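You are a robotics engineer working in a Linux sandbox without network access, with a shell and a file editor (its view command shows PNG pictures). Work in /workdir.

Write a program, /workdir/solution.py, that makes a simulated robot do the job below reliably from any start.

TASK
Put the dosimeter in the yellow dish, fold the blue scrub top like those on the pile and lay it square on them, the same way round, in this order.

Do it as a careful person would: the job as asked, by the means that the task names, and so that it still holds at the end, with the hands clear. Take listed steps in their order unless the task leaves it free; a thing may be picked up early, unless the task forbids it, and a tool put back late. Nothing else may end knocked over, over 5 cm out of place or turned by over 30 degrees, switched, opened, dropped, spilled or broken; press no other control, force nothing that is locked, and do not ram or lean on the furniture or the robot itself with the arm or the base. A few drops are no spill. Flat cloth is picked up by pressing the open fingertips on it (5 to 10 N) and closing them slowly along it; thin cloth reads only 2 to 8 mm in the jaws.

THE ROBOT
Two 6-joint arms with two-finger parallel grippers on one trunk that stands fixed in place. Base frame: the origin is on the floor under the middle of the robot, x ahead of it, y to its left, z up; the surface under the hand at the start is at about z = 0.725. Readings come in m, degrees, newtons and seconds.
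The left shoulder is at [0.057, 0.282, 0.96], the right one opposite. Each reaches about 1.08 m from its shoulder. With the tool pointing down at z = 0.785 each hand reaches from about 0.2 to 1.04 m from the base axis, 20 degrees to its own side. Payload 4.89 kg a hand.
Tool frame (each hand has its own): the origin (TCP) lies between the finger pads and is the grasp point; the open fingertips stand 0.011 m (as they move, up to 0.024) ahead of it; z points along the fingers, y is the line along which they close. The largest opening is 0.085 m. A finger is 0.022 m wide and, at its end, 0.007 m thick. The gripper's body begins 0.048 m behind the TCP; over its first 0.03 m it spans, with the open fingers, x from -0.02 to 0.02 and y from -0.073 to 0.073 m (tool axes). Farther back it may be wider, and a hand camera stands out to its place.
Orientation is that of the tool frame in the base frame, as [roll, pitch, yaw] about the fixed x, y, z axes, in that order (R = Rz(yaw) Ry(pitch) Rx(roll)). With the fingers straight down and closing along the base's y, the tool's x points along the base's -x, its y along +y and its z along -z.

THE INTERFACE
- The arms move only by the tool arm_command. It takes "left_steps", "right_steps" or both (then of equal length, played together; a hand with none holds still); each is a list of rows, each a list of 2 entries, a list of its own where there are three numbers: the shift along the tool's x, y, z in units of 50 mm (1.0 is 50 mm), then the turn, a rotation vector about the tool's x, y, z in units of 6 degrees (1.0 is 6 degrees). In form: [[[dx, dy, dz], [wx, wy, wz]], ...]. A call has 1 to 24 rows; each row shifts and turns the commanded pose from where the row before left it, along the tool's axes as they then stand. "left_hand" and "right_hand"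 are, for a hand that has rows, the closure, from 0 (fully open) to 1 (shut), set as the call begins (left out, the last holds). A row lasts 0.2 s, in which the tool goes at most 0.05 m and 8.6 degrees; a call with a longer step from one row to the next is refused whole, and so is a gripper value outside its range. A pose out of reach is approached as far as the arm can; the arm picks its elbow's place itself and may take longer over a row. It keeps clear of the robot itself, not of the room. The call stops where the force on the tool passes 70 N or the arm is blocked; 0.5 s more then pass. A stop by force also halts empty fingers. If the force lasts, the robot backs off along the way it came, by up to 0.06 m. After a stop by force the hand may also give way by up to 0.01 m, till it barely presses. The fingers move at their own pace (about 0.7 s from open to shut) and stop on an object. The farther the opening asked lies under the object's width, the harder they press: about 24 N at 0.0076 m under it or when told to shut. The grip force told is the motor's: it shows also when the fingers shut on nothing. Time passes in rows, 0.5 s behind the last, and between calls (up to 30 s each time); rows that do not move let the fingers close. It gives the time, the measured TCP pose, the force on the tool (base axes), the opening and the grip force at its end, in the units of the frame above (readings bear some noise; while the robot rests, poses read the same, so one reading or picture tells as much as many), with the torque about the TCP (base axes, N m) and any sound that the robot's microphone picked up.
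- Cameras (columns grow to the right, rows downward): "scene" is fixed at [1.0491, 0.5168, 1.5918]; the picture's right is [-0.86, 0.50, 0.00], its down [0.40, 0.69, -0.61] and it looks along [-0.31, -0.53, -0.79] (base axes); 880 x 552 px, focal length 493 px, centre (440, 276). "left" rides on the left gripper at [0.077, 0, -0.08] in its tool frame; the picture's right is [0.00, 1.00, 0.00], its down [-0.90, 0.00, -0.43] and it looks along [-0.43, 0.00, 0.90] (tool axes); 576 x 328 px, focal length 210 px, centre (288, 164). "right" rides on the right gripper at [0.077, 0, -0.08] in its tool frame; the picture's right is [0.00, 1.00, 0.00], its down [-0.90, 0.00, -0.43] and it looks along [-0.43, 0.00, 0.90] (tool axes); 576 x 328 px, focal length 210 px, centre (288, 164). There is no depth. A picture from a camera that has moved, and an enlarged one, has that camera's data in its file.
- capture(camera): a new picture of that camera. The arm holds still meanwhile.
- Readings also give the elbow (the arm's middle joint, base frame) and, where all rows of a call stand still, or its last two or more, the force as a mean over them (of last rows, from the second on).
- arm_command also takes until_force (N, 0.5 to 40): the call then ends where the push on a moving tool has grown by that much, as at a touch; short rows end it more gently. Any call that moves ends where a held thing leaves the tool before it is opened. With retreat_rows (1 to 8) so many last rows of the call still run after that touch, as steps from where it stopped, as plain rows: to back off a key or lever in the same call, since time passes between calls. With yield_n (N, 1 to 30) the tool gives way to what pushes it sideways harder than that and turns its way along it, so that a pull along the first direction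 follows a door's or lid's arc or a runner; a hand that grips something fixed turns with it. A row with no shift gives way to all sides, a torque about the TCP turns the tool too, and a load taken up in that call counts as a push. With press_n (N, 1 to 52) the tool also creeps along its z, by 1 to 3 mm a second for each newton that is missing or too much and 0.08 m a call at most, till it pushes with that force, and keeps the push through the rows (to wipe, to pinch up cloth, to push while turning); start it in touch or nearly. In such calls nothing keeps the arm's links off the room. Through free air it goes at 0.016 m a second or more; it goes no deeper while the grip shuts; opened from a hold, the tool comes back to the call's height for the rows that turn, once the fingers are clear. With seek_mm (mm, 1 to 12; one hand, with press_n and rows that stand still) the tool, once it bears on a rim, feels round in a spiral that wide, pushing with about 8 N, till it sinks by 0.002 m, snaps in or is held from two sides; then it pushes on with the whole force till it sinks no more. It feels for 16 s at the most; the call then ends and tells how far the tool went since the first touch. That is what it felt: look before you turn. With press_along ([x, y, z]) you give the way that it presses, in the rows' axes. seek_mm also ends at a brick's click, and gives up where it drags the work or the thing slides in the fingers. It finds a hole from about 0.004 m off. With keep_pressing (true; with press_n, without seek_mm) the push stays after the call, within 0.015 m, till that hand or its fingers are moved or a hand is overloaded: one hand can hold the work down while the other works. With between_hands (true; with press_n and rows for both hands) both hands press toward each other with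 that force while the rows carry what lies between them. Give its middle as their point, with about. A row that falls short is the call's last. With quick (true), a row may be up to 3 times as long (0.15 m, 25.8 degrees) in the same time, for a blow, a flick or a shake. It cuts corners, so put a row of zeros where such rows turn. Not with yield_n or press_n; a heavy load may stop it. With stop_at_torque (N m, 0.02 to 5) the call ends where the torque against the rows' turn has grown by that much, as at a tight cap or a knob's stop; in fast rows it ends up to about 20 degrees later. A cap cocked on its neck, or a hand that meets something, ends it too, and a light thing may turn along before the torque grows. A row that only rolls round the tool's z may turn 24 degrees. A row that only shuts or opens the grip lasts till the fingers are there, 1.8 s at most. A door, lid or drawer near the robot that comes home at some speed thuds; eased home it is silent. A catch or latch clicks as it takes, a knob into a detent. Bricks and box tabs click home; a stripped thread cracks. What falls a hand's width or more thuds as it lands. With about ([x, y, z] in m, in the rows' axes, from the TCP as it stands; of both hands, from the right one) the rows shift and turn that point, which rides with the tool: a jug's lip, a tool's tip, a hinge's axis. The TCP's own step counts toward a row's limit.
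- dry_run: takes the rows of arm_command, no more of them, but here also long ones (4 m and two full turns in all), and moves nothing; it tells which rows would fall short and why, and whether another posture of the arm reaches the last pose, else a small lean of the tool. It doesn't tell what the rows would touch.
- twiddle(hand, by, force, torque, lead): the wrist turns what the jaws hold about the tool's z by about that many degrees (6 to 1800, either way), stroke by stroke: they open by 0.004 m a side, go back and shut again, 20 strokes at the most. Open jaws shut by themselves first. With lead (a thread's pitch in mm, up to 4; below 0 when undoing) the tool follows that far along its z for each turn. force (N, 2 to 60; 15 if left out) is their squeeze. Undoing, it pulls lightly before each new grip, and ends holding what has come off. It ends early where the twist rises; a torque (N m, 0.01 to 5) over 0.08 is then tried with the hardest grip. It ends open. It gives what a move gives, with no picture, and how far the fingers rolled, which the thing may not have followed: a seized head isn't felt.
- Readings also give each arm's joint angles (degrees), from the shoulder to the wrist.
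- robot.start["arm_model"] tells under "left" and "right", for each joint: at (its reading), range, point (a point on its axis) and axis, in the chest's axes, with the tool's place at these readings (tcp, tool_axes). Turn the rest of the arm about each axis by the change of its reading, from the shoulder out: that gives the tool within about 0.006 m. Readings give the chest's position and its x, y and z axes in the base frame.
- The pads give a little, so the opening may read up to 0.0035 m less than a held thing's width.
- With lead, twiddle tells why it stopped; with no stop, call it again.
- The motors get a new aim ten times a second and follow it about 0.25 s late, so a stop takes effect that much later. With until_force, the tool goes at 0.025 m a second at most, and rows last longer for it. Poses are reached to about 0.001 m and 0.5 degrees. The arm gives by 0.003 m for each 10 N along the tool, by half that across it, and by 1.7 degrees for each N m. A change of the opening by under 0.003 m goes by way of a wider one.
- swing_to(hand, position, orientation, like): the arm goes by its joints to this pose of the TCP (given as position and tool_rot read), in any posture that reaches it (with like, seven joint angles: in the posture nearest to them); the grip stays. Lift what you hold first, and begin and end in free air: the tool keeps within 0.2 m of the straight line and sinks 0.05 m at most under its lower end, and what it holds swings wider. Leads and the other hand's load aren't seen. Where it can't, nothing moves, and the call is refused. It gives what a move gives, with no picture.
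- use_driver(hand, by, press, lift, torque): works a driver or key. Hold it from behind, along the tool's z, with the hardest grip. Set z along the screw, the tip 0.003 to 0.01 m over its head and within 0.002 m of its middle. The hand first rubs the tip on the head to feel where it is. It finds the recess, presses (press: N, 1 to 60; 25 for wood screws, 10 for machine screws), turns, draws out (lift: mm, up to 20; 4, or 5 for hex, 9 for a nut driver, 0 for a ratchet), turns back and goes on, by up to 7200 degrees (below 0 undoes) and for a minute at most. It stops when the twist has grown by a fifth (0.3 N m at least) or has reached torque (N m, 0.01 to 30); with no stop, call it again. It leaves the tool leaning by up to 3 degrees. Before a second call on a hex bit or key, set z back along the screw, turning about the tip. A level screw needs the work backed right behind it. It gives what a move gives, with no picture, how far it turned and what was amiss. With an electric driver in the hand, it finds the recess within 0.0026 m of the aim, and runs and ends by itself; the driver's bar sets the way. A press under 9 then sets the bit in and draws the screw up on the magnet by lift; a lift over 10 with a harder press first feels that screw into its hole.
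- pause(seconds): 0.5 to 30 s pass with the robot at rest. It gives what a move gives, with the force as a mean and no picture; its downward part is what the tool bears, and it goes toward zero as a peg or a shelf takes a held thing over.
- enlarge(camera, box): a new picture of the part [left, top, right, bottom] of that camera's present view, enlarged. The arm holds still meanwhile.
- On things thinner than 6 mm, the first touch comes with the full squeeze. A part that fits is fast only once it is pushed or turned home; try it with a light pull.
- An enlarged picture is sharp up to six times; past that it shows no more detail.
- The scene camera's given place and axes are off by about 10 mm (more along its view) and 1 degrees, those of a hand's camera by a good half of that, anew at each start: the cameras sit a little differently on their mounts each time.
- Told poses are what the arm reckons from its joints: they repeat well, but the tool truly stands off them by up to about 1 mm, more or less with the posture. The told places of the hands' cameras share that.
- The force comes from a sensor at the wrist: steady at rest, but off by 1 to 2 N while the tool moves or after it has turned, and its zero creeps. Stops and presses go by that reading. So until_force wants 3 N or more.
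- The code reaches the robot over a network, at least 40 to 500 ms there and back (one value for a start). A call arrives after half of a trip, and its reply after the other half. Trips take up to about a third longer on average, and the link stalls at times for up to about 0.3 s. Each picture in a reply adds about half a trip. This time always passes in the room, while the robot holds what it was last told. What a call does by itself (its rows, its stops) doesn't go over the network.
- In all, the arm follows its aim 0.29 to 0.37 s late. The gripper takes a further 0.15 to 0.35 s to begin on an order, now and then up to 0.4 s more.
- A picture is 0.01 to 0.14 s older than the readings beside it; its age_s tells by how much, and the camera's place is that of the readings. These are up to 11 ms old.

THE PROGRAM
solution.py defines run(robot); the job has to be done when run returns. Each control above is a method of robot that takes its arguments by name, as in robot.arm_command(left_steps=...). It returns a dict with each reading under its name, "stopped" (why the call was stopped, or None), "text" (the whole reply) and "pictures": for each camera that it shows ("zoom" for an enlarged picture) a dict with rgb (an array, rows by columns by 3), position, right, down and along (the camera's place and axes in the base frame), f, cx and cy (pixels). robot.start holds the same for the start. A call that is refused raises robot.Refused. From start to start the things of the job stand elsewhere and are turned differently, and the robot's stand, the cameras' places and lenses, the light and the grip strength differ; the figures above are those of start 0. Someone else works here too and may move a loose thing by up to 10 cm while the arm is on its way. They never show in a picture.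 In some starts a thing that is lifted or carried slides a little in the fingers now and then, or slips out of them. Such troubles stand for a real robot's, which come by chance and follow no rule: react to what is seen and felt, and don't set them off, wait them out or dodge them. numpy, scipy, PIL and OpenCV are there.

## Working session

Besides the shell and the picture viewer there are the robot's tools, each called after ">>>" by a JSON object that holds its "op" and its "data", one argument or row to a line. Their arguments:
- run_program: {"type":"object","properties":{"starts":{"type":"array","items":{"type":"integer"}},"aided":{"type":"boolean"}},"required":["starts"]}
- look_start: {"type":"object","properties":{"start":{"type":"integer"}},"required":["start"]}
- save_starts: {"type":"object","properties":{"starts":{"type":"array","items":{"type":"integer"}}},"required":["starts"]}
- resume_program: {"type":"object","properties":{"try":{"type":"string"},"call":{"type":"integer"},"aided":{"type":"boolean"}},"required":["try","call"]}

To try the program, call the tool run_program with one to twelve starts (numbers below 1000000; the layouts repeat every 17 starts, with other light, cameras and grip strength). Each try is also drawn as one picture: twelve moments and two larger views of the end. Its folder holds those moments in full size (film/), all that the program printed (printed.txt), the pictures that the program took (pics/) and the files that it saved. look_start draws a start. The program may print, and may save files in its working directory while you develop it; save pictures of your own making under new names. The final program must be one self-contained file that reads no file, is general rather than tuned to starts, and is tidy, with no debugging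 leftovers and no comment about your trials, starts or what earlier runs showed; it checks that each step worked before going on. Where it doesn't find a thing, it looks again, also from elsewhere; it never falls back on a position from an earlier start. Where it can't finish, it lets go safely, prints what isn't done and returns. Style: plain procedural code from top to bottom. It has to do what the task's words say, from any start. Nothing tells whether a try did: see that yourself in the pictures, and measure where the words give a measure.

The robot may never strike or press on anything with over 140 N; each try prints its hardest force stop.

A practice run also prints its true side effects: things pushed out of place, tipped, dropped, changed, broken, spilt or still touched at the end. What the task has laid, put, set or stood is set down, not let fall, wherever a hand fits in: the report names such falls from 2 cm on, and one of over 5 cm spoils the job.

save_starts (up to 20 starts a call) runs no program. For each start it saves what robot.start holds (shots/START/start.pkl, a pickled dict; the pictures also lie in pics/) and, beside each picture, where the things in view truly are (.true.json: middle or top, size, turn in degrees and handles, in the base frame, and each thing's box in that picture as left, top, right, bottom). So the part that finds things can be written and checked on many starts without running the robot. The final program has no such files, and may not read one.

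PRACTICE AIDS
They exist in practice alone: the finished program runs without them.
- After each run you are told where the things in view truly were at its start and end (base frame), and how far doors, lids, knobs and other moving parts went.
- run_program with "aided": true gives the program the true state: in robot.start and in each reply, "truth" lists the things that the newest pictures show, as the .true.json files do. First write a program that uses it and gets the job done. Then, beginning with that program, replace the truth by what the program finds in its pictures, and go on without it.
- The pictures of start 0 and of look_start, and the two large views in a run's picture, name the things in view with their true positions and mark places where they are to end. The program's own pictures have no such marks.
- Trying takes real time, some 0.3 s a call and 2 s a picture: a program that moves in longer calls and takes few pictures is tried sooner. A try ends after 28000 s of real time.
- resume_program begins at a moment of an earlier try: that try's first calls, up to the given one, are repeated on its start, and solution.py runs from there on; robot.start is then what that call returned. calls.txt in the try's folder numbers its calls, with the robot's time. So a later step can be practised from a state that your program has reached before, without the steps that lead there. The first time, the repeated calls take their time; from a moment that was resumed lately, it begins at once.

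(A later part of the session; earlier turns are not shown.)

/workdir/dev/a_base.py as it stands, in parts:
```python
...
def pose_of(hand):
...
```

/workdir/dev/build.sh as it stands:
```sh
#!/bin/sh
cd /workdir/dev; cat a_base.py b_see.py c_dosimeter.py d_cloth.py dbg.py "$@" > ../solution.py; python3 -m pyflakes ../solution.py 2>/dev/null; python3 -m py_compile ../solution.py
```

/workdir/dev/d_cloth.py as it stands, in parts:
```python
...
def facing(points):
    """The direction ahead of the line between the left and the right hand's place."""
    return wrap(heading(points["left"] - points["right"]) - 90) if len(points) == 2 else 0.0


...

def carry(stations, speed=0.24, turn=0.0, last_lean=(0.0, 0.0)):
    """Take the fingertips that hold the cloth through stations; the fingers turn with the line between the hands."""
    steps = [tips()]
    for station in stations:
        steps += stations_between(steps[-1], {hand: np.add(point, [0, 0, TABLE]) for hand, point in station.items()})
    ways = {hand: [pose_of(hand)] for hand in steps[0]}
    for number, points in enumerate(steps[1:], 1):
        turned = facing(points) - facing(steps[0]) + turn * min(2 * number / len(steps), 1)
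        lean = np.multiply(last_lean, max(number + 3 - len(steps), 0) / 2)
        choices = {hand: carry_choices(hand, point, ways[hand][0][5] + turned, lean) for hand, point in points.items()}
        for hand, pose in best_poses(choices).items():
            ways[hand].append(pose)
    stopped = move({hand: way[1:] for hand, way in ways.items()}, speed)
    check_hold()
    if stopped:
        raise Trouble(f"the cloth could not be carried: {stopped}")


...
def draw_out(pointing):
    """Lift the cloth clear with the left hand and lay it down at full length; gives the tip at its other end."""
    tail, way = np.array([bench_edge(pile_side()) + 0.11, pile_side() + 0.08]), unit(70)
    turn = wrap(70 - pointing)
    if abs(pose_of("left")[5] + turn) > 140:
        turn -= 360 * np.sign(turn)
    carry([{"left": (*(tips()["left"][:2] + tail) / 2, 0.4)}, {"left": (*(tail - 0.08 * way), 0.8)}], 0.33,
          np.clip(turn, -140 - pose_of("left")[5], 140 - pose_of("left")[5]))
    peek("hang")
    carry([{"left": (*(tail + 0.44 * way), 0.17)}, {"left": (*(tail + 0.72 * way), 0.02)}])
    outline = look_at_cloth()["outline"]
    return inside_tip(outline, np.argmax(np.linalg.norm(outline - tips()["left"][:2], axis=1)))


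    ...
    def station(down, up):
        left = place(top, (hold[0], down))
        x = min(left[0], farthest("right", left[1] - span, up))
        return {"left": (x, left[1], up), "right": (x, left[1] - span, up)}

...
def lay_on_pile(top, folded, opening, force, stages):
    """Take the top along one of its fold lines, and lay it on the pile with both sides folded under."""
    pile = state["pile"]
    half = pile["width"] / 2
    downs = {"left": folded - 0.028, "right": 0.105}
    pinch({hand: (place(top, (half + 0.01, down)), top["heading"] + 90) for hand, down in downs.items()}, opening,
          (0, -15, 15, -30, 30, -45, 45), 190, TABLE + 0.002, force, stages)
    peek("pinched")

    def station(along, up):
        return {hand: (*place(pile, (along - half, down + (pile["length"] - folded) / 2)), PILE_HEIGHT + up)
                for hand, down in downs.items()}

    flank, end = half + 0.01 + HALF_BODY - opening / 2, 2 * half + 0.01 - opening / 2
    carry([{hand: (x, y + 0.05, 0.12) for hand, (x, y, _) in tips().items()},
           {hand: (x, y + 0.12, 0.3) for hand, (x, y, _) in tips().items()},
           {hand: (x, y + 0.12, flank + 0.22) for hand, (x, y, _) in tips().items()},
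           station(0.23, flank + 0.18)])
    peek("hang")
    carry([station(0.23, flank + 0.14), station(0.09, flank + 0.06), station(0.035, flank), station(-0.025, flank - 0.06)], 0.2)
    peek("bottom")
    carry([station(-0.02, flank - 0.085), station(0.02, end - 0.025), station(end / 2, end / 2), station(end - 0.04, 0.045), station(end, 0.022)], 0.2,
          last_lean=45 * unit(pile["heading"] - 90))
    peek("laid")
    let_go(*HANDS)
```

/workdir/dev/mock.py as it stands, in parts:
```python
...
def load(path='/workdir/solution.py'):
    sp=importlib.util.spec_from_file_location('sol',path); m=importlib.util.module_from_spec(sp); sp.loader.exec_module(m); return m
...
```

```bash
cd /workdir; python3 - <<'E'
s=open('/workdir/dev/d_cloth.py').read()
s=s.replace('def carry(stations, speed=0.24, turn=0.0,','def carry(stations, speed=0.24, turns=None,')
s=s.replace('''        turned = facing(points) - facing(steps[0]) + turn * min(2 * number / len(steps), 1)
''','''        turned = {hand: facing(points) - facing(steps[0]) + (turns or {}).get(hand, 0) * min(2 * number / len(steps), 1)
                  for hand in points}
''').replace('ways[hand][0][5] + turned, lean','ways[hand][0][5] + turned[hand], lean')
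s=s.replace('''          np.clip(turn, -140 - pose_of("left")[5], 140 - pose_of("left")[5]))''','''          {"left": np.clip(turn, -140 - pose_of("left")[5], 140 - pose_of("left")[5])})''')
s=s.replace('''           station(0.23, flank + 0.18)])''','''           station(0.23, flank + 0.18)], turns={"right": min(-28 - pose_of("right")[5], 0)})''')
open('/workdir/dev/d_cloth.py','w').write(s)
E
sh dev/build.sh e9.py; python3 dev/mock3.py 0 16 2>&1 | cut -c1-400; grep -n "call" /tmp/mk/log.txt | cut -c1-200 | tail -12; python3 dev/mock2.py 1 | tail; python3 - <<'E'
import pickle
for s in (0,1,12,16,10,6): print(s,pickle.load(open(f'/workdir/shots/{s}/start.pkl','rb'))['pictures']['scene']['f'])
E
```

```text
== layout 0 xe 0.61 ps -0.07
  t 177.0000000000002
== layout 16 xe 0.56 ps 0.07
  t 173.00000000000014
252:[ 140.2     4] call64 11r 3.2s l [0.848, 0.17, 0.867, 0, 0, -165] F[0.0, 0.0, 0.0] g0.0850 r [0.623, 0.14, 0.867, 0, 0, 0] F[0.0, 0.0, 0.0] g0.0850 {'quick': True} 
253:[ 142.4     4] call65 6r 2.2s l [0.877, 0.161, 0.737, 0, 0, -165] F[0.0, 0.0, 0.0] g0.0850 r [0.645, 0.161, 0.737, 0, 0, 0] F[0.0, 0.0, 0.0] g0.0850  
254:[ 143.8     4] call66 2r 1.4s l [0.877, 0.161, 0.737, 0, 0, -165] F[0.0, 0.0, 0.0] g0.0567 r [0.645, 0.161, 0.737, 0, 0, 0] F[0.0, 0.0, 0.0] g0.0567 {'press_n': 7} 
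255:[ 145.2     4] call67 2r 1.4s l [0.877, 0.161, 0.737, 0, 0, -165] F[0.0, 0.0, 0.0] g0.0283 r [0.645, 0.161, 0.737, 0, 0, 0] F[0.0, 0.0, 0.0] g0.0283 {'press_n': 7} 
256:[ 146.6     4] call68 2r 1.4s l [0.877, 0.161, 0.737, 0, 0, -165] F[0.0, 0.0, 0.0] g0.0040 r [0.645, 0.161, 0.737, 0, 0, 0] F[0.0, 0.0, 0.0] g0.0040 {'press_n': 7} 
260:[ 152.4     4] call70 24r 5.8s l [0.84, 0.298, 1.298, 24, -4, -113] F[0.0, 0.0, 0.0] g0.0040 r [0.697, 0.106, 1.302, 23, 19, 24] F[0.0, 0.0, 0.0] g0.0040  
261:[ 158.2     4] call71 24r 5.8s l [0.7, 0.046, 1.298, 8, -17, 8] F[0.0, 0.0, 0.0] g0.0040 r [0.913, 0.006, 1.294, 47, 23, 145] F[0.0, 0.0, 0.0] g0.0040  
262:[ 159.6     4] call72 2r 1.4s l [0.7, 0.018, 1.297, 7, -23, 17] F[0.0, 0.0, 0.0] g0.0040 r [0.918, 0.01, 1.295, 48, 24, 154] F[0.0, 0.0, 0.0] g0.0040  
265:[ 163.4     5] call74 14r 3.8s l [0.707, -0.24, 1.059, 13, -13, 17] F[0.0, 0.0, 0.0] g0.0040 r [0.939, -0.238, 1.06, 12, 2, 154] F[0.0, 0.0, 0.0] g0.0040  
268:[ 167.0     5] call76 13r 3.6s l [0.701, 0.043, 0.804, 2, -45, 17] F[0.0, 0.0, 0.0] g0.0040 r [0.926, 0.035, 0.81, 20, -1, 154] F[0.0, 0.0, 0.0] g0.0040  
271:[ 169.8     5] call78 9r 2.8s l [0.685, 0.079, 0.932, 2, -45, 17] F[0.0, 0.0, 0.0] g0.0320 r [0.897, 0.027, 0.948, 20, -1, 154] F[0.0, 0.0, 0.0] g0.0320  
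273:[ 173.0     5] call79 11r 3.2s l [0.42, 0.42, 1.085, 0, 0, 0] F[0.0, 0.0, 0.0] g0.0850 r [0.756, -0.107, 1.151, 3, 5, 0] F[0.0, 0.0, 0.0] g0.0850 {'quick': True} 
start 1
ir/solution.py", line 999, in get_shoulders
    raise Trouble('not spread')
sol.Trouble: not spread

 t 160.20000000000002
0 492.7
1 532.3
12 510.0
16 543.9
10 562.7
6 512.5
```

>>> {"op": "run_program", "data": {
  "starts": [0,1,12,16,10,6],
  "aided": true
}}

```text
start 0: the program ran to its end; ended at 305 s after 159 calls; force stops 0; side effects: none; picture: runs/012_start0/film.png
truly, at the start (base frame, m): dosimeter middle [0.78, 0.084, 0.733], turned -70.0 degrees; dosimeter dish top [0.823, -0.502, 0.729], turned -117.0 degrees; blue scrub top middle [0.915, 0.372, 0.764], its own corners (two of the hem, then the upper outer ends) [[0.805, 0.446, 0.727], [0.875, 0.402, 0.727], [0.886, 0.309, 0.726], [0.868, 0.509, 0.726]], the middle of its top edge [1.03, 0.333, 0.727], 14% lying open; folded blue scrub top middle [0.847, -0.222, 0.754], turned -86.0 degrees; folded blue scrub top middle [0.851, -0.215, 0.734], turned -88.0 degrees; yellow dish middle [0.823, -0.502, 0.736], turned -117.0 degrees
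truly, at the end (base frame, m): dosimeter middle [0.822, -0.5, 0.737], turned -111.0 degrees; dosimeter dish top [0.823, -0.502, 0.729], turned -117.0 degrees; blue scrub top middle [0.83, -0.211, 0.778], its own corners (two of the hem, then the upper outer ends) [[0.909, -0.292, 0.774], [0.869, -0.353, 0.765], [0.87, -0.408, 0.726], [0.822, -0.266, 0.78]], the middle of its top edge [0.93, -0.176, 0.785], 30% lying open; folded blue scrub top middle [0.826, -0.219, 0.754], turned -85.0 degrees; folded blue scrub top middle [0.829, -0.21, 0.734], turned -87.0 degrees

start 1: the program ran to its end; ended at 170 s after 94 calls; force stops 0; side effects: scrub top is still touched; picture: runs/012_start1/film.png
truly, at the start (base frame, m): dosimeter middle [0.769, 0.104, 0.733], turned 138.0 degrees; dosimeter dish top [0.819, -0.467, 0.729], turned -87.0 degrees; blue scrub top middle [0.869, 0.298, 0.764], its own corners (two of the hem, then the upper outer ends) [[0.744, 0.341, 0.727], [0.823, 0.317, 0.727], [0.856, 0.23, 0.726], [0.788, 0.419, 0.726]], the middle of its top edge [0.99, 0.289, 0.727], 14% lying open; folded blue scrub top middle [0.854, -0.203, 0.754], turned -88.0 degrees; folded blue scrub top middle [0.86, -0.198, 0.734], turned -91.0 degrees
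truly, at the end (base frame, m): dosimeter middle [0.819, -0.467, 0.737], turned 98.0 degrees; dosimeter dish top [0.819, -0.467, 0.729], turned -87.0 degrees; blue scrub top middle [0.927, 0.353, 0.734], its own corners (two of the hem, then the upper outer ends) [[1.052, 0.751, 0.747], [0.75, 0.46, 0.739], [0.985, 0.017, 0.73], [0.677, 0.439, 0.734]], the middle of its top edge [0.848, 0.12, 0.727], 46% lying open
 {hand} hand has no hold on the cloth")
<run_path>.Trouble: the right hand has no hold on the cloth

start 12: the program ran to its end; ended at 134 s after 91 calls; force stops 0; side effects: none; picture: runs/012_start12/film.png
truly, at the start (base frame, m): dosimeter middle [0.747, 0.132, 0.733], turned -19.0 degrees; dosimeter dish top [0.766, -0.356, 0.729], turned -57.0 degrees; blue scrub top middle [0.792, 0.503, 0.764], its own corners (two of the hem, then the upper outer ends) [[0.663, 0.535, 0.727], [0.744, 0.517, 0.727], [0.785, 0.434, 0.726], [0.701, 0.616, 0.726]], the middle of its top edge [0.913, 0.504, 0.727], 14% lying open; folded blue scrub top middle [0.833, -0.094, 0.754], turned -95.0 degrees; folded blue scrub top middle [0.838, -0.097, 0.734], turned -98.0 degrees
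truly, at the end (base frame, m): dosimeter middle [0.767, -0.356, 0.737], turned -53.0 degrees; dosimeter dish top [0.766, -0.356, 0.729], turned -57.0 degrees; blue scrub top middle [0.853, 0.499, 0.734], its own corners (two of the hem, then the upper outer ends) [[0.936, 0.885, 0.729], [0.729, 0.585, 0.734], [0.905, 0.125, 0.727], [0.591, 0.653, 0.734]], the middle of its top edge [0.714, 0.303, 0.727], 51% lying open; folded blue scrub top middle [0.833, -0.094, 0.754], turned -95.0 degrees; folded blue scrub top middle [0.838, -0.097, 0.734], turned -98.0 degrees
 finds no place to take the top")
<run_path>.Trouble: the right hand finds no place to take the top

start 16: the program ran to its end; ended at 226 s after 107 calls; force stops 0; side effects: none; picture: runs/012_start16/film.png
truly, at the start (base frame, m): dosimeter middle [0.731, 0.184, 0.733], turned 113.0 degrees; dosimeter dish top [0.778, -0.326, 0.729], turned -114.0 degrees; blue scrub top middle [0.857, 0.532, 0.764], its own corners (two of the hem, then the upper outer ends) [[0.735, 0.584, 0.727], [0.812, 0.554, 0.727], [0.84, 0.465, 0.726], [0.786, 0.658, 0.726]], the middle of its top edge [0.977, 0.514, 0.727], 14% lying open
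truly, at the end (base frame, m): dosimeter middle [0.776, -0.324, 0.737], turned 79.0 degrees; dosimeter dish top [0.778, -0.326, 0.729], turned -114.0 degrees; blue scrub top middle [0.817, 0.486, 0.728], its own corners (two of the hem, then the upper outer ends) [[0.539, 0.732, 0.677], [0.544, 0.271, 0.649], [0.871, 0.155, 0.732], [0.977, 0.823, 0.742]], the middle of its top edge [0.865, 0.492, 0.731], 65% lying open; folded blue scrub top middle [0.876, -0.077, 0.754], turned -83.0 degrees; folded blue scrub top middle [0.879, -0.066, 0.734], turned -86.0 degrees
tion.py", line 999, in get_shoulders
    raise Trouble('not spread')
<run_path>.Trouble: not spread

start 10: the program ran to its end; ended at 207 s after 111 calls; force stops 0; side effects: none; picture: runs/012_start10/film.png
truly, at the start (base frame, m): dosimeter middle [0.849, 0.108, 0.733], turned 136.0 degrees; dosimeter dish top [0.808, -0.393, 0.729], turned -107.0 degrees; blue scrub top middle [0.853, 0.39, 0.764], its own corners (two of the hem, then the upper outer ends) [[0.741, 0.462, 0.727], [0.812, 0.419, 0.727], [0.824, 0.327, 0.726], [0.804, 0.527, 0.726]], the middle of its top edge [0.968, 0.352, 0.727], 14% lying open; folded blue scrub top middle [0.854, -0.153, 0.754], turned -86.0 degrees; folded blue scrub top middle [0.858, -0.146, 0.734], turned -89.0 degrees; yellow dish middle [0.808, -0.393, 0.736], turned -107.0 degrees
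truly, at the end (base frame, m): dosimeter middle [0.809, -0.391, 0.737], turned 105.0 degrees; dosimeter dish top [0.808, -0.393, 0.729], turned -107.0 degrees; blue scrub top middle [0.951, 0.346, 0.736], its own corners (two of the hem, then the upper outer ends) [[0.75, 0.532, 0.732], [0.985, 0.776, 0.731], [0.751, 0.376, 0.726], [0.959, 0.02, 0.741]], the middle of its top edge [0.964, 0.074, 0.732], 43% lying open; folded blue scrub top middle [0.854, -0.153, 0.754], turned -86.0 degrees; folded blue scrub top middle [0.858, -0.146, 0.734], turned -89.0 degrees
tion.py", line 999, in get_shoulders
    raise Trouble('not spread')
<run_path>.Trouble: not spread

start 6: the program ran to its end; ended at 183 s after 106 calls; force stops 0; side effects: none; picture: runs/012_start6/film.png
truly, at the start (base frame, m): dosimeter middle [0.836, 0.045, 0.733], turned -170.0 degrees; dosimeter dish top [0.808, -0.513, 0.729], turned -64.0 degrees; blue scrub top middle [0.901, 0.31, 0.764], its own corners (two of the hem, then the upper outer ends) [[0.8, 0.394, 0.727], [0.865, 0.344, 0.727], [0.865, 0.25, 0.726], [0.869, 0.451, 0.726]], the middle of its top edge [1.011, 0.258, 0.727], 14% lying open
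truly, at the end (base frame, m): dosimeter middle [0.807, -0.512, 0.737], turned 152.0 degrees; dosimeter dish top [0.808, -0.513, 0.729], turned -64.0 degrees; blue scrub top middle [0.936, 0.274, 0.732], its own corners (two of the hem, then the upper outer ends) [[0.701, 0.518, 0.733], [1.054, 0.681, 0.742], [0.783, 0.257, 0.726], [0.783, -0.017, 0.731]], the middle of its top edge [0.984, -0.007, 0.733], 56% lying open; folded blue scrub top middle [0.877, -0.247, 0.754], turned -92.0 degrees; folded blue scrub top middle [0.882, -0.247, 0.734], turned -95.0 degrees
tion.py", line 999, in get_shoulders
    raise Trouble('not spread')
<run_path>.Trouble: not spread
```

```bash
cd /workdir; ls runs | tail -20; wc -l dev/*.py; cat dev/e9.py
```

```text
008_start5
009_start5
010_start0
010_start1
010_start12
010_start3
010_start5
010_start8
011_start1
011_start12
011_start18
011_start3
011_start5
011_start8
012_start0
012_start1
012_start10
012_start12
012_start16
012_start6
  333 dev/a_base.py
  200 dev/b_see.py
  118 dev/c_dosimeter.py
  260 dev/d_cloth.py
   53 dev/dbg.py
   17 dev/e1.py
   15 dev/e2.py
   68 dev/e3.py
   54 dev/e5.py
   27 dev/e6.py
   85 dev/e7.py
   80 dev/e8.py
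  104 dev/e9.py
   20 dev/lib.py
   71 dev/lib0.py
    5 dev/mkstate.py
   38 dev/mock.py
   33 dev/mock2.py
   39 dev/mock3.py
   12 dev/pk.py
   14 dev/sheet.py
    2 dev/st.py
   24 dev/tops.py
   27 dev/vis.py
 1699 total

def look_at_pile():
    middle = np.append(place(state['pile'], (0, 0.18)), TABLE + PILE_HEIGHT)
    return view_from('right', viewing_pose('right', middle, 0.5, 0, (-8, 0), (0, -0.12)))
def side_views():
    middle = np.append(place(state['pile'], (0, 0.18)), TABLE + PILE_HEIGHT)
    look_closer('right', look_at_pile(), middle, 0.25); look_closer('scene', look('scene'), middle, 0.25)
    log('FINAL', state['truth'].get('blue scrub top'))
def truth_says(top):
    t = state['truth'].get('blue scrub top')
    if not t: return None
    c = local(top, np.array(t['own_corners'])[:, :2]); n = local(top, t['neck'][:2])
    log('truth local', c.tolist() and np.round(c, 3).tolist(), n)
    return length(n - [0, 0.016]) < 0.07, c[2, 0] < c[3, 0]
def flat_side(top):
    ok = top['score'] > 0.55 and -175 < top['heading'] < -65 and shows(top, 'shoulder', -1) > 0.4
    log('flat_side', ok, {p: round(shows(top, p, -1), 2) for p in PARTS})
    t = truth_says(top)
    return ok and (t is None or t[0])
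def face(top):
    f = faces_up(top); t = truth_says(top)
    return f if t is None else t[1]
def get_shoulders(tip):
    for attempt in range(2):
        pinch({'left': tip}, 0.036)
        pinch({'right': draw_out(tip[1])}, 0.036)
        drag_over_edge(span_of(tips()), 0.45)
        let_go('left')
        top = look_at_cloth()
        if flat_side(top):
            break
        let_go('right')
        tip = inside_tip(top['outline'], np.argmin(top['outline'][:, 0]))
    else:
        raise Trouble('not spread')
    span = None
    if not face(top):
        let_go('right')
        holds = {'right': shoulder_hold(top, 'right', -1),
                 'left': first_on_cloth(top, 'left', [(-out, down) for down in np.arange(0.64, 0.4, -0.01) for out in np.arange(0.32, 0.15, -0.01)])}
        pinch({hand: (place(top, hold), top['heading'] + 90 * (hand == 'left')) for hand, hold in holds.items()}, 0.034)
        drag_over_edge(span_of(tips()) - 0.02, 0.52)
        let_go('left')
        top = look_at_cloth()
        flat_side(top)
        span = 2 * state['across'] - 0.03
    hold = shoulder_hold(top, 'left', -1)
    pinch({'left': (place(top, hold), top['heading'])}, 0.034)
    return hold, span or span_of(tips()) - 0.02, attempt
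def pinch_test(top, uv, opening, force, stages):
    p = place(top, uv)
    try:
        pinch({'left': (p, top['heading'] + 90)}, opening, level=TABLE + 0.002, force=force, stages=stages)
        g = reading('left', 'finger_gap')
        move({'left': shifted(pose_of('left'), dz=0.05)})
        log('PINCHTEST', uv, opening, force, stages, g, reading('left', 'finger_gap'))
        raw_picture('left')
    except Trouble as e:
        log('PINCHTEST', uv, opening, force, stages, e)
    state['holding'] = set()
    move({'left': [pose_of('left')] * 4 + [shifted(pose_of('left'), dz=0.08)]}, opening={'left': 0.06})
def job(robot):
    f = robot.start['pictures']['scene']['f']
    (across1, across2), (drag1, drag2), tests, final = VAR.get(f, VAR[0])
    log('variant', f, VAR.get(f))
    state['pile'] = search(find_pile, 'pile')
    dosimeter = calibrate('right', calibrate('left', None))
    put_dosimeter_in_dish(dosimeter)
    state['pile'] = find_pile(look_at_pile())
    state['edge'] = np.array([0, 0.6])
    state['cloth'] = True
    state['edge'] = find_bench_edge(view_from('left', make_pose([0.58, pile_side() + 0.42], TABLE + 0.5, 0, (3, 0))))
    state.update(across=across1, drag=drag1, slack=0.015)
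    hold, span, late = get_shoulders(narrowest_tip(look_at_cloth()['outline']))
    planned = fold_hem_under(hold, span)
    top = refit(planned, 1.0 * (OUT < 0.2) * (DOWN < 0.1)); truth_says(top); folded_length(top, (-0.14, 0.14))
    if not late:
        for uv, test in zip([(-0.09, 0.29), (0.06, 0.27), (-0.06, 0.19)], tests):
            pinch_test(top, uv, *test)
        top = refit(top, 1.0 * (OUT < 0.2) * (DOWN < 0.1))
        state.update(across=across2, drag=drag2, slack=0.008)
        holds = {hand: shoulder_hold(top, hand, -SIDE[hand]) for hand in HANDS}
        pinch({hand: (place(top, hold), top['heading']) for hand, hold in holds.items()}, 0.034)
        planned = fold_hem_under(holds['left'], span_of(tips()) - 0.01)
        top = refit(planned, 1.0 * (OUT < 0.2) * (DOWN < 0.1)); truth_says(top)
    if abs(wrap(top['heading'] - 180)) > 8: top.update(planned)
    look_closer('left', top['view'], np.append(place(top, (0, 0.18)), TABLE), 0.25)
    lay_on_pile(top, float(np.clip(folded_length(top, (0.08, 0.18)), 0.3, 0.42)), *final)
    side_views()
def run(robot):
    begin(robot)
    try:
        job(robot)
    except Exception:
        log(traceback.format_exc())
        print(traceback.format_exc()[-100:])
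A, B, C, D, E, F, G, H, I = (0.085, 7, 1), (0.085, 7, 4), (0.06, 7, 1), (0.06, 7, 3), (0.085, 20, 1), (0.06, 20, 1), (0.06, 3, 3), (0.046, 20, 1), (0.06, 38, 1)
VAR = {0: ((0.2, 0.2), (0.31, 0.31), [A, D, H], B),
       492.7: ((0.2, 0.17), (0.31, 0.28), [A, D, H], B),
       532.3: ((0.17, 0.2), (0.28, 0.31), [B, F, I], A),
       510.0: ((0.23, 0.2), (0.31, 0.28), [C, E, G], (0.07, 10, 3)),
       543.9: ((0.2, 0.23), (0.34, 0.31), [I, B, C], E),
       562.7: ((0.18, 0.185), (0.26, 0.3), [G, H, E], B),
       512.5: ((0.215, 0.15), (0.3, 0.3), [F, A, D], (0.07, 15, 2))}
```

```bash
cd /workdir; cat dev/d_cloth.py
```

```text
# ---------------------------------------------------------------- holding cloth

ONE_LAYER, TWO_LAYERS = 0.032, 0.046
ANY_WAY = (0, -20, 20, -40, 40, -60, 60, 90)
REACH = np.array([(0.1, 1.025), (0.2, 1.078), (0.3, 1.088), (0.4, 1.072), (0.6, 1.02), (0.8, 0.915)])


def bench_edge(y):
    return float(state["edge"] @ [y, 1])


def pile_side():
    return corners(state["pile"])[:, 1].max()


def tips():
    return {hand: tip_of(pose_of(hand)) for hand in HANDS if hand in state["holding"]}


def facing(points):
    """The direction ahead of the line between the left and the right hand's place."""
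    return wrap(heading(points["left"] - points["right"]) - 90) if len(points) == 2 else 0.0


def span_of(points):
    return length(points["left"][:2] - points["right"][:2])


def within_reach(hand, point):
    """The point, drawn in toward the arm's foot as far as the hand's reach at that height asks."""
    out = point[:2] - FOOT[hand]
    return np.append(FOOT[hand] + out * min(np.interp(point[2] - TABLE, *REACH.T) / length(out), 1), point[2])


def stations_between(first, last):
    """Places for the fingertips on their way, in reach and no farther apart than the cloth between them allows."""
    turn = facing(last) - facing(first)
    count = int(np.ceil(max(*(length(last[hand] - first[hand]) / 0.19 for hand in last), abs(turn) / 28, 1)))
    for share in np.linspace(0, 1, count + 1)[1:]:
        points = {hand: first[hand] + share * (last[hand] - first[hand]) for hand in last}
        if len(points) == 2:
            middle, span = sum(points.values()) / 2, span_of(first) + share * (span_of(last) - span_of(first))
            for hand, point in points.items():
                point[:2] = middle[:2] + span / 2 * unit(facing(first) + share * turn + 90 * SIDE[hand])
            for _ in range(30):
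                pull = (points["left"] - points["right"]) * max(1 - span / span_of(points), 0) / 2
                points = {hand: within_reach(hand, point - SIDE[hand] * pull) for hand, point in points.items()}
        yield {hand: within_reach(hand, point) for hand, point in points.items()}


def check_hold():
    for hand in state["holding"]:
        if reading(hand, "finger_gap") < 0.0009:
            raise Trouble(f"the {hand} hand has no hold on the cloth")


def carry(stations, speed=0.24, turns=None, last_lean=(0.0, 0.0)):
    """Take the fingertips that hold the cloth through stations; the fingers turn with the line between the hands."""
    steps = [tips()]
    for station in stations:
        steps += stations_between(steps[-1], {hand: np.add(point, [0, 0, TABLE]) for hand, point in station.items()})
    ways = {hand: [pose_of(hand)] for hand in steps[0]}
    for number, points in enumerate(steps[1:], 1):
        turned = {hand: facing(points) - facing(steps[0]) + (turns or {}).get(hand, 0) * min(2 * number / len(steps), 1)
                  for hand in points}
        lean = np.multiply(last_lean, max(number + 3 - len(steps), 0) / 2)
        choices = {hand: carry_choices(hand, point, ways[hand][0][5] + turned[hand], lean) for hand, point in points.items()}
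        for hand, pose in best_poses(choices).items():
            ways[hand].append(pose)
    stopped = move({hand: way[1:] for hand, way in ways.items()}, speed)
    check_hold()
    if stopped:
        raise Trouble(f"the cloth could not be carried: {stopped}")


def pinch(spots, opening, turns=ANY_WAY, roll_to_come=0.0, level=TABLE, force=7, stages=1):
    """Press each named hand's fingertips on the cloth at its (place, closing direction) and close them."""
    level -= 0.012 * (opening / FULL_OPENING) ** 3
    grips = best_poses({hand: grip_choices(hand, point, level, closing, turns, roll_to_come)
                        for hand, (point, closing) in spots.items()})
    move({hand: above(hand, grip, 0.13) for hand, grip in grips.items()}, BRISK, {hand: opening for hand in grips})
    move({hand: [shifted(grip, dz=dz) for dz in (0.035, 0.014, 0.004, 0)] for hand, grip in grips.items()})
    for width in np.linspace(opening, 0, stages + 1)[1:]:
        set_fingers({hand: width for hand in grips}, 2, press_n=force)
    state["holding"] |= set(grips)
    check_hold()


def let_go(*hands):
    """Open these hands, draw them back along their fingers and lift them."""
    ways = {}
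    for hand in hands:
        back = shifted(pose_of(hand), *(-0.04 * tool_axes(pose_of(hand))[:, 2]))
        ways[hand] = [pose_of(hand)] * 4 + [(pose_of(hand) + back) / 2, back, above(hand, back, 0.1)]
    move(ways, opening={hand: ONE_LAYER for hand in hands})
    state["holding"] -= set(hands)


def tauten():
    """Draw the right hand away from the left one till the cloth between them pulls back."""
    away = tips()["right"] - tips()["left"]
    move({"right": shifted(pose_of("right"), *(0.11 * away / length(away)))}, 0.025, until_force=3)
    check_hold()


# ---------------------------------------------------------------- spreading and folding

FOLDED, HANGING_LENGTH = 0.36, 0.685


def look_at_cloth():
    """The loose cloth's outline and how the top would lie in it, with the view and the hand that took it."""
    hand = "right" if "left" in state["holding"] else "left"
    y = pile_side() + (0.42 if hand == "left" else 0.14)
    pose = make_pose([bench_edge(y) + 0.02, y], TABLE + 0.54, 0, (9, 0))
    while not reachable(hand, pose):
        pose[3:5] += 2 * unit(bearing(hand, pose) + 25)
    view = view_from(hand, pose)
    outline = find_loose_cloth(view)
    if outline is None:
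        raise Trouble("the scrub top is nowhere to be seen")
    return dict(fit_top(outline), outline=outline, view=view, hand=hand)


def faces_up(top):
    collar = snap(top, top["outline"], 1.0 * ((OUT < 0.15) & (DOWN < 0.1)), 0.005)
    closer = look_closer(top["hand"], top["view"], np.append(place(top, (0, 0.06)), TABLE), 0.13)
    return neckline_contrast(closer, collar, TABLE + 0.004) > 0.027


def inside_tip(outline, index, depth=0.024):
    """A place just inside the outline at a tip, and the direction in which the tip points."""
    inward = np.take(outline, [index - 20, index + 20], 0, mode="wrap").mean(0) - outline[index]
    return outline[index] + depth * inward / length(inward), heading(-inward)


def narrowest_tip(outline):
    """The place where the outline reaches out in its narrowest tongue."""
    before, after = np.roll(outline, 24, 0) - outline, np.roll(outline, -24, 0) - outline
    convex = after[:, 0] * before[:, 1] > after[:, 1] * before[:, 0]
    usable = convex & (np.linalg.norm(outline - FOOT["left"], axis=1) < 1.0)
    usable &= outline[:, 0] > bench_edge(outline[:, 1].mean())
    return inside_tip(outline, np.argmax(np.where(usable, np.linalg.norm(before + after, axis=1), 0)), 0.014)


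def draw_out(pointing):
    """Lift the cloth clear with the left hand and lay it down at full length; gives the tip at its other end."""
    tail, way = np.array([bench_edge(pile_side()) + 0.11, pile_side() + 0.08]), unit(70)
    turn = wrap(70 - pointing)
    if abs(pose_of("left")[5] + turn) > 140:
        turn -= 360 * np.sign(turn)
    carry([{"left": (*(tips()["left"][:2] + tail) / 2, 0.4)}, {"left": (*(tail - 0.08 * way), 0.8)}], 0.33,
          {"left": np.clip(turn, -140 - pose_of("left")[5], 140 - pose_of("left")[5])})
    peek("hang")
    carry([{"left": (*(tail + 0.44 * way), 0.17)}, {"left": (*(tail + 0.72 * way), 0.02)}])
    outline = look_at_cloth()["outline"]
    return inside_tip(outline, np.argmax(np.linalg.norm(outline - tips()["left"][:2], axis=1)))


def farthest(hand, y, up):
    """The greatest x that the hand's fingertips get to at this y and this height over the bench."""
    return FOOT[hand][0] + np.sqrt(np.interp(up, *REACH.T) ** 2 - (y - FOOT[hand][1]) ** 2)


def drag_over_edge(span, depth):
    """Hang the cloth before the bench, stretched between the hands, and draw this much of it over the edge."""
    y = pile_side() + 0.07
    edge = bench_edge(y + 0.35)
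    ys = {"right": y + 0.03, "left": y + 0.03 + span}
    carry([{hand: (*tip[:2], 0.2) for hand, tip in tips().items()}, {hand: (edge - 0.1, ys[hand], 0.6) for hand in HANDS}], 0.33)
    tauten()
    ys = {"right": y, "left": y + span_of(tips()) - 0.03}
    drawn = {}
    for hand in HANDS:
        choices = [(edge + depth - 0.7 * (up - 0.03), ys[hand], up) for up in np.arange(0.05, 0.4, 0.01)]
        drawn[hand] = next(point for point in choices if point[0] < farthest(hand, *point[1:]))
    carry([{hand: (edge - 0.02, ys[hand], 0.22) for hand in HANDS}, drawn, drawn,
           {hand: (min(edge + depth, farthest(hand, ys[hand], 0) - 0.02), ys[hand], 0.015) for hand in HANDS}])


def depth_inside(outline, point):
    return cv2.pointPolygonTest((outline * 1000).astype(np.float32), point * 1000, True) / 1000


def first_on_cloth(top, hand, line):
    """The first of these places on the top that lies well on the cloth and within the hand's reach."""
    for hold, point in zip(line, place(top, line)):
        if depth_inside(top["outline"], point) > 0.017 and length(point - FOOT[hand]) < 1.0 and point[0] > bench_edge(point[1]) + 0.02:
            return np.array(hold)
    raise Trouble(f"the {hand} hand finds no place to take the top")


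def shoulder_hold(top, hand, side):
    outs = np.arange(state["across"], 0.08, -0.01)
    return first_on_cloth(top, hand, [(side * out, np.interp(out, *HALF_TOP[2:7].T) + inside)
                                      for out in outs for inside in (0.016, 0.022, 0.028, 0.034)])


def fold_hem_under(hold, span):
    """Hang the top by its shoulders and lay it face up with its lower part under it; gives its new place."""
    y = max(pile_side() + 0.04, -0.08)
    top = {"origin": np.array([bench_edge(y + 0.2) - 0.02, y + 0.2]), "heading": 180}

    def station(down, up):
        left = place(top, (hold[0], down))
        x = min(left[0], farthest("right", left[1] - span, up))
        return {"left": (x, left[1], up), "right": (x, left[1] - span, up)}

    hanging, upper = HANGING_LENGTH - hold[1], FOLDED - hold[1]
    carry([{hand: (*tip[:2], 0.25) for hand, tip in tips().items()}, station(-0.07, hanging + 0.07)], 0.33)
    tauten()
    span = span_of(tips()) - state["slack"]
    peek("hang")
    carry([station(-0.02, hanging - 0.1), station(state["drag"], hanging - 0.15), station(FOLDED + 0.06, upper - 0.02)])
    peek("bottom")
    carry([station(FOLDED + 0.04, upper - 0.05), station(FOLDED - 0.04, upper - 0.07), station(hold[1] + 0.05, 0.035), station(hold[1] + 0.005, 0.015)])
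    let_go(*HANDS)
    return top


def refit(top, weight):
    """The top where it truly lies, near this place."""
    seen = look_at_cloth()
    return snap(dict(seen, origin=top["origin"], heading=top["heading"]), seen["outline"], weight, 0.014)


def folded_length(top, across):
    """How far down from the neck the cloth reaches between these two places across the top."""
    points = local(top, top["outline"])
    points = points[(points[:, 0] > min(across)) & (points[:, 0] < max(across)) & (points[:, 1] > 0.29)]
    return float(np.median(points[:, 1])) if len(points) else 0.0


def lay_on_pile(top, folded, opening, force, stages):
    """Take the top along one of its fold lines, and lay it on the pile with both sides folded under."""
    pile = state["pile"]
    half = pile["width"] / 2
    downs = {"left": folded - 0.028, "right": 0.105}
    pinch({hand: (place(top, (half + 0.01, down)), top["heading"] + 90) for hand, down in downs.items()}, opening,
          (0, -15, 15, -30, 30, -45, 45), 190, TABLE + 0.002, force, stages)
    peek("pinched")

    def station(along, up):
        return {hand: (*place(pile, (along - half, down + (pile["length"] - folded) / 2)), PILE_HEIGHT + up)
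                for hand, down in downs.items()}

    flank, end = half + 0.01 + HALF_BODY - opening / 2, 2 * half + 0.01 - opening / 2
    carry([{hand: (x, y + 0.05, 0.12) for hand, (x, y, _) in tips().items()},
           {hand: (x, y + 0.12, 0.3) for hand, (x, y, _) in tips().items()},
           {hand: (x, y + 0.12, flank + 0.22) for hand, (x, y, _) in tips().items()},
           station(0.23, flank + 0.18)], turns={"right": min(-28 - pose_of("right")[5], 0)})
    peek("hang")
    carry([station(0.23, flank + 0.14), station(0.09, flank + 0.06), station(0.035, flank), station(-0.025, flank - 0.06)], 0.2)
    peek("bottom")
    carry([station(-0.02, flank - 0.085), station(0.02, end - 0.025), station(end / 2, end / 2), station(end - 0.04, 0.045), station(end, 0.022)], 0.2,
          last_lean=45 * unit(pile["heading"] - 90))
    peek("laid")
    let_go(*HANDS)
```

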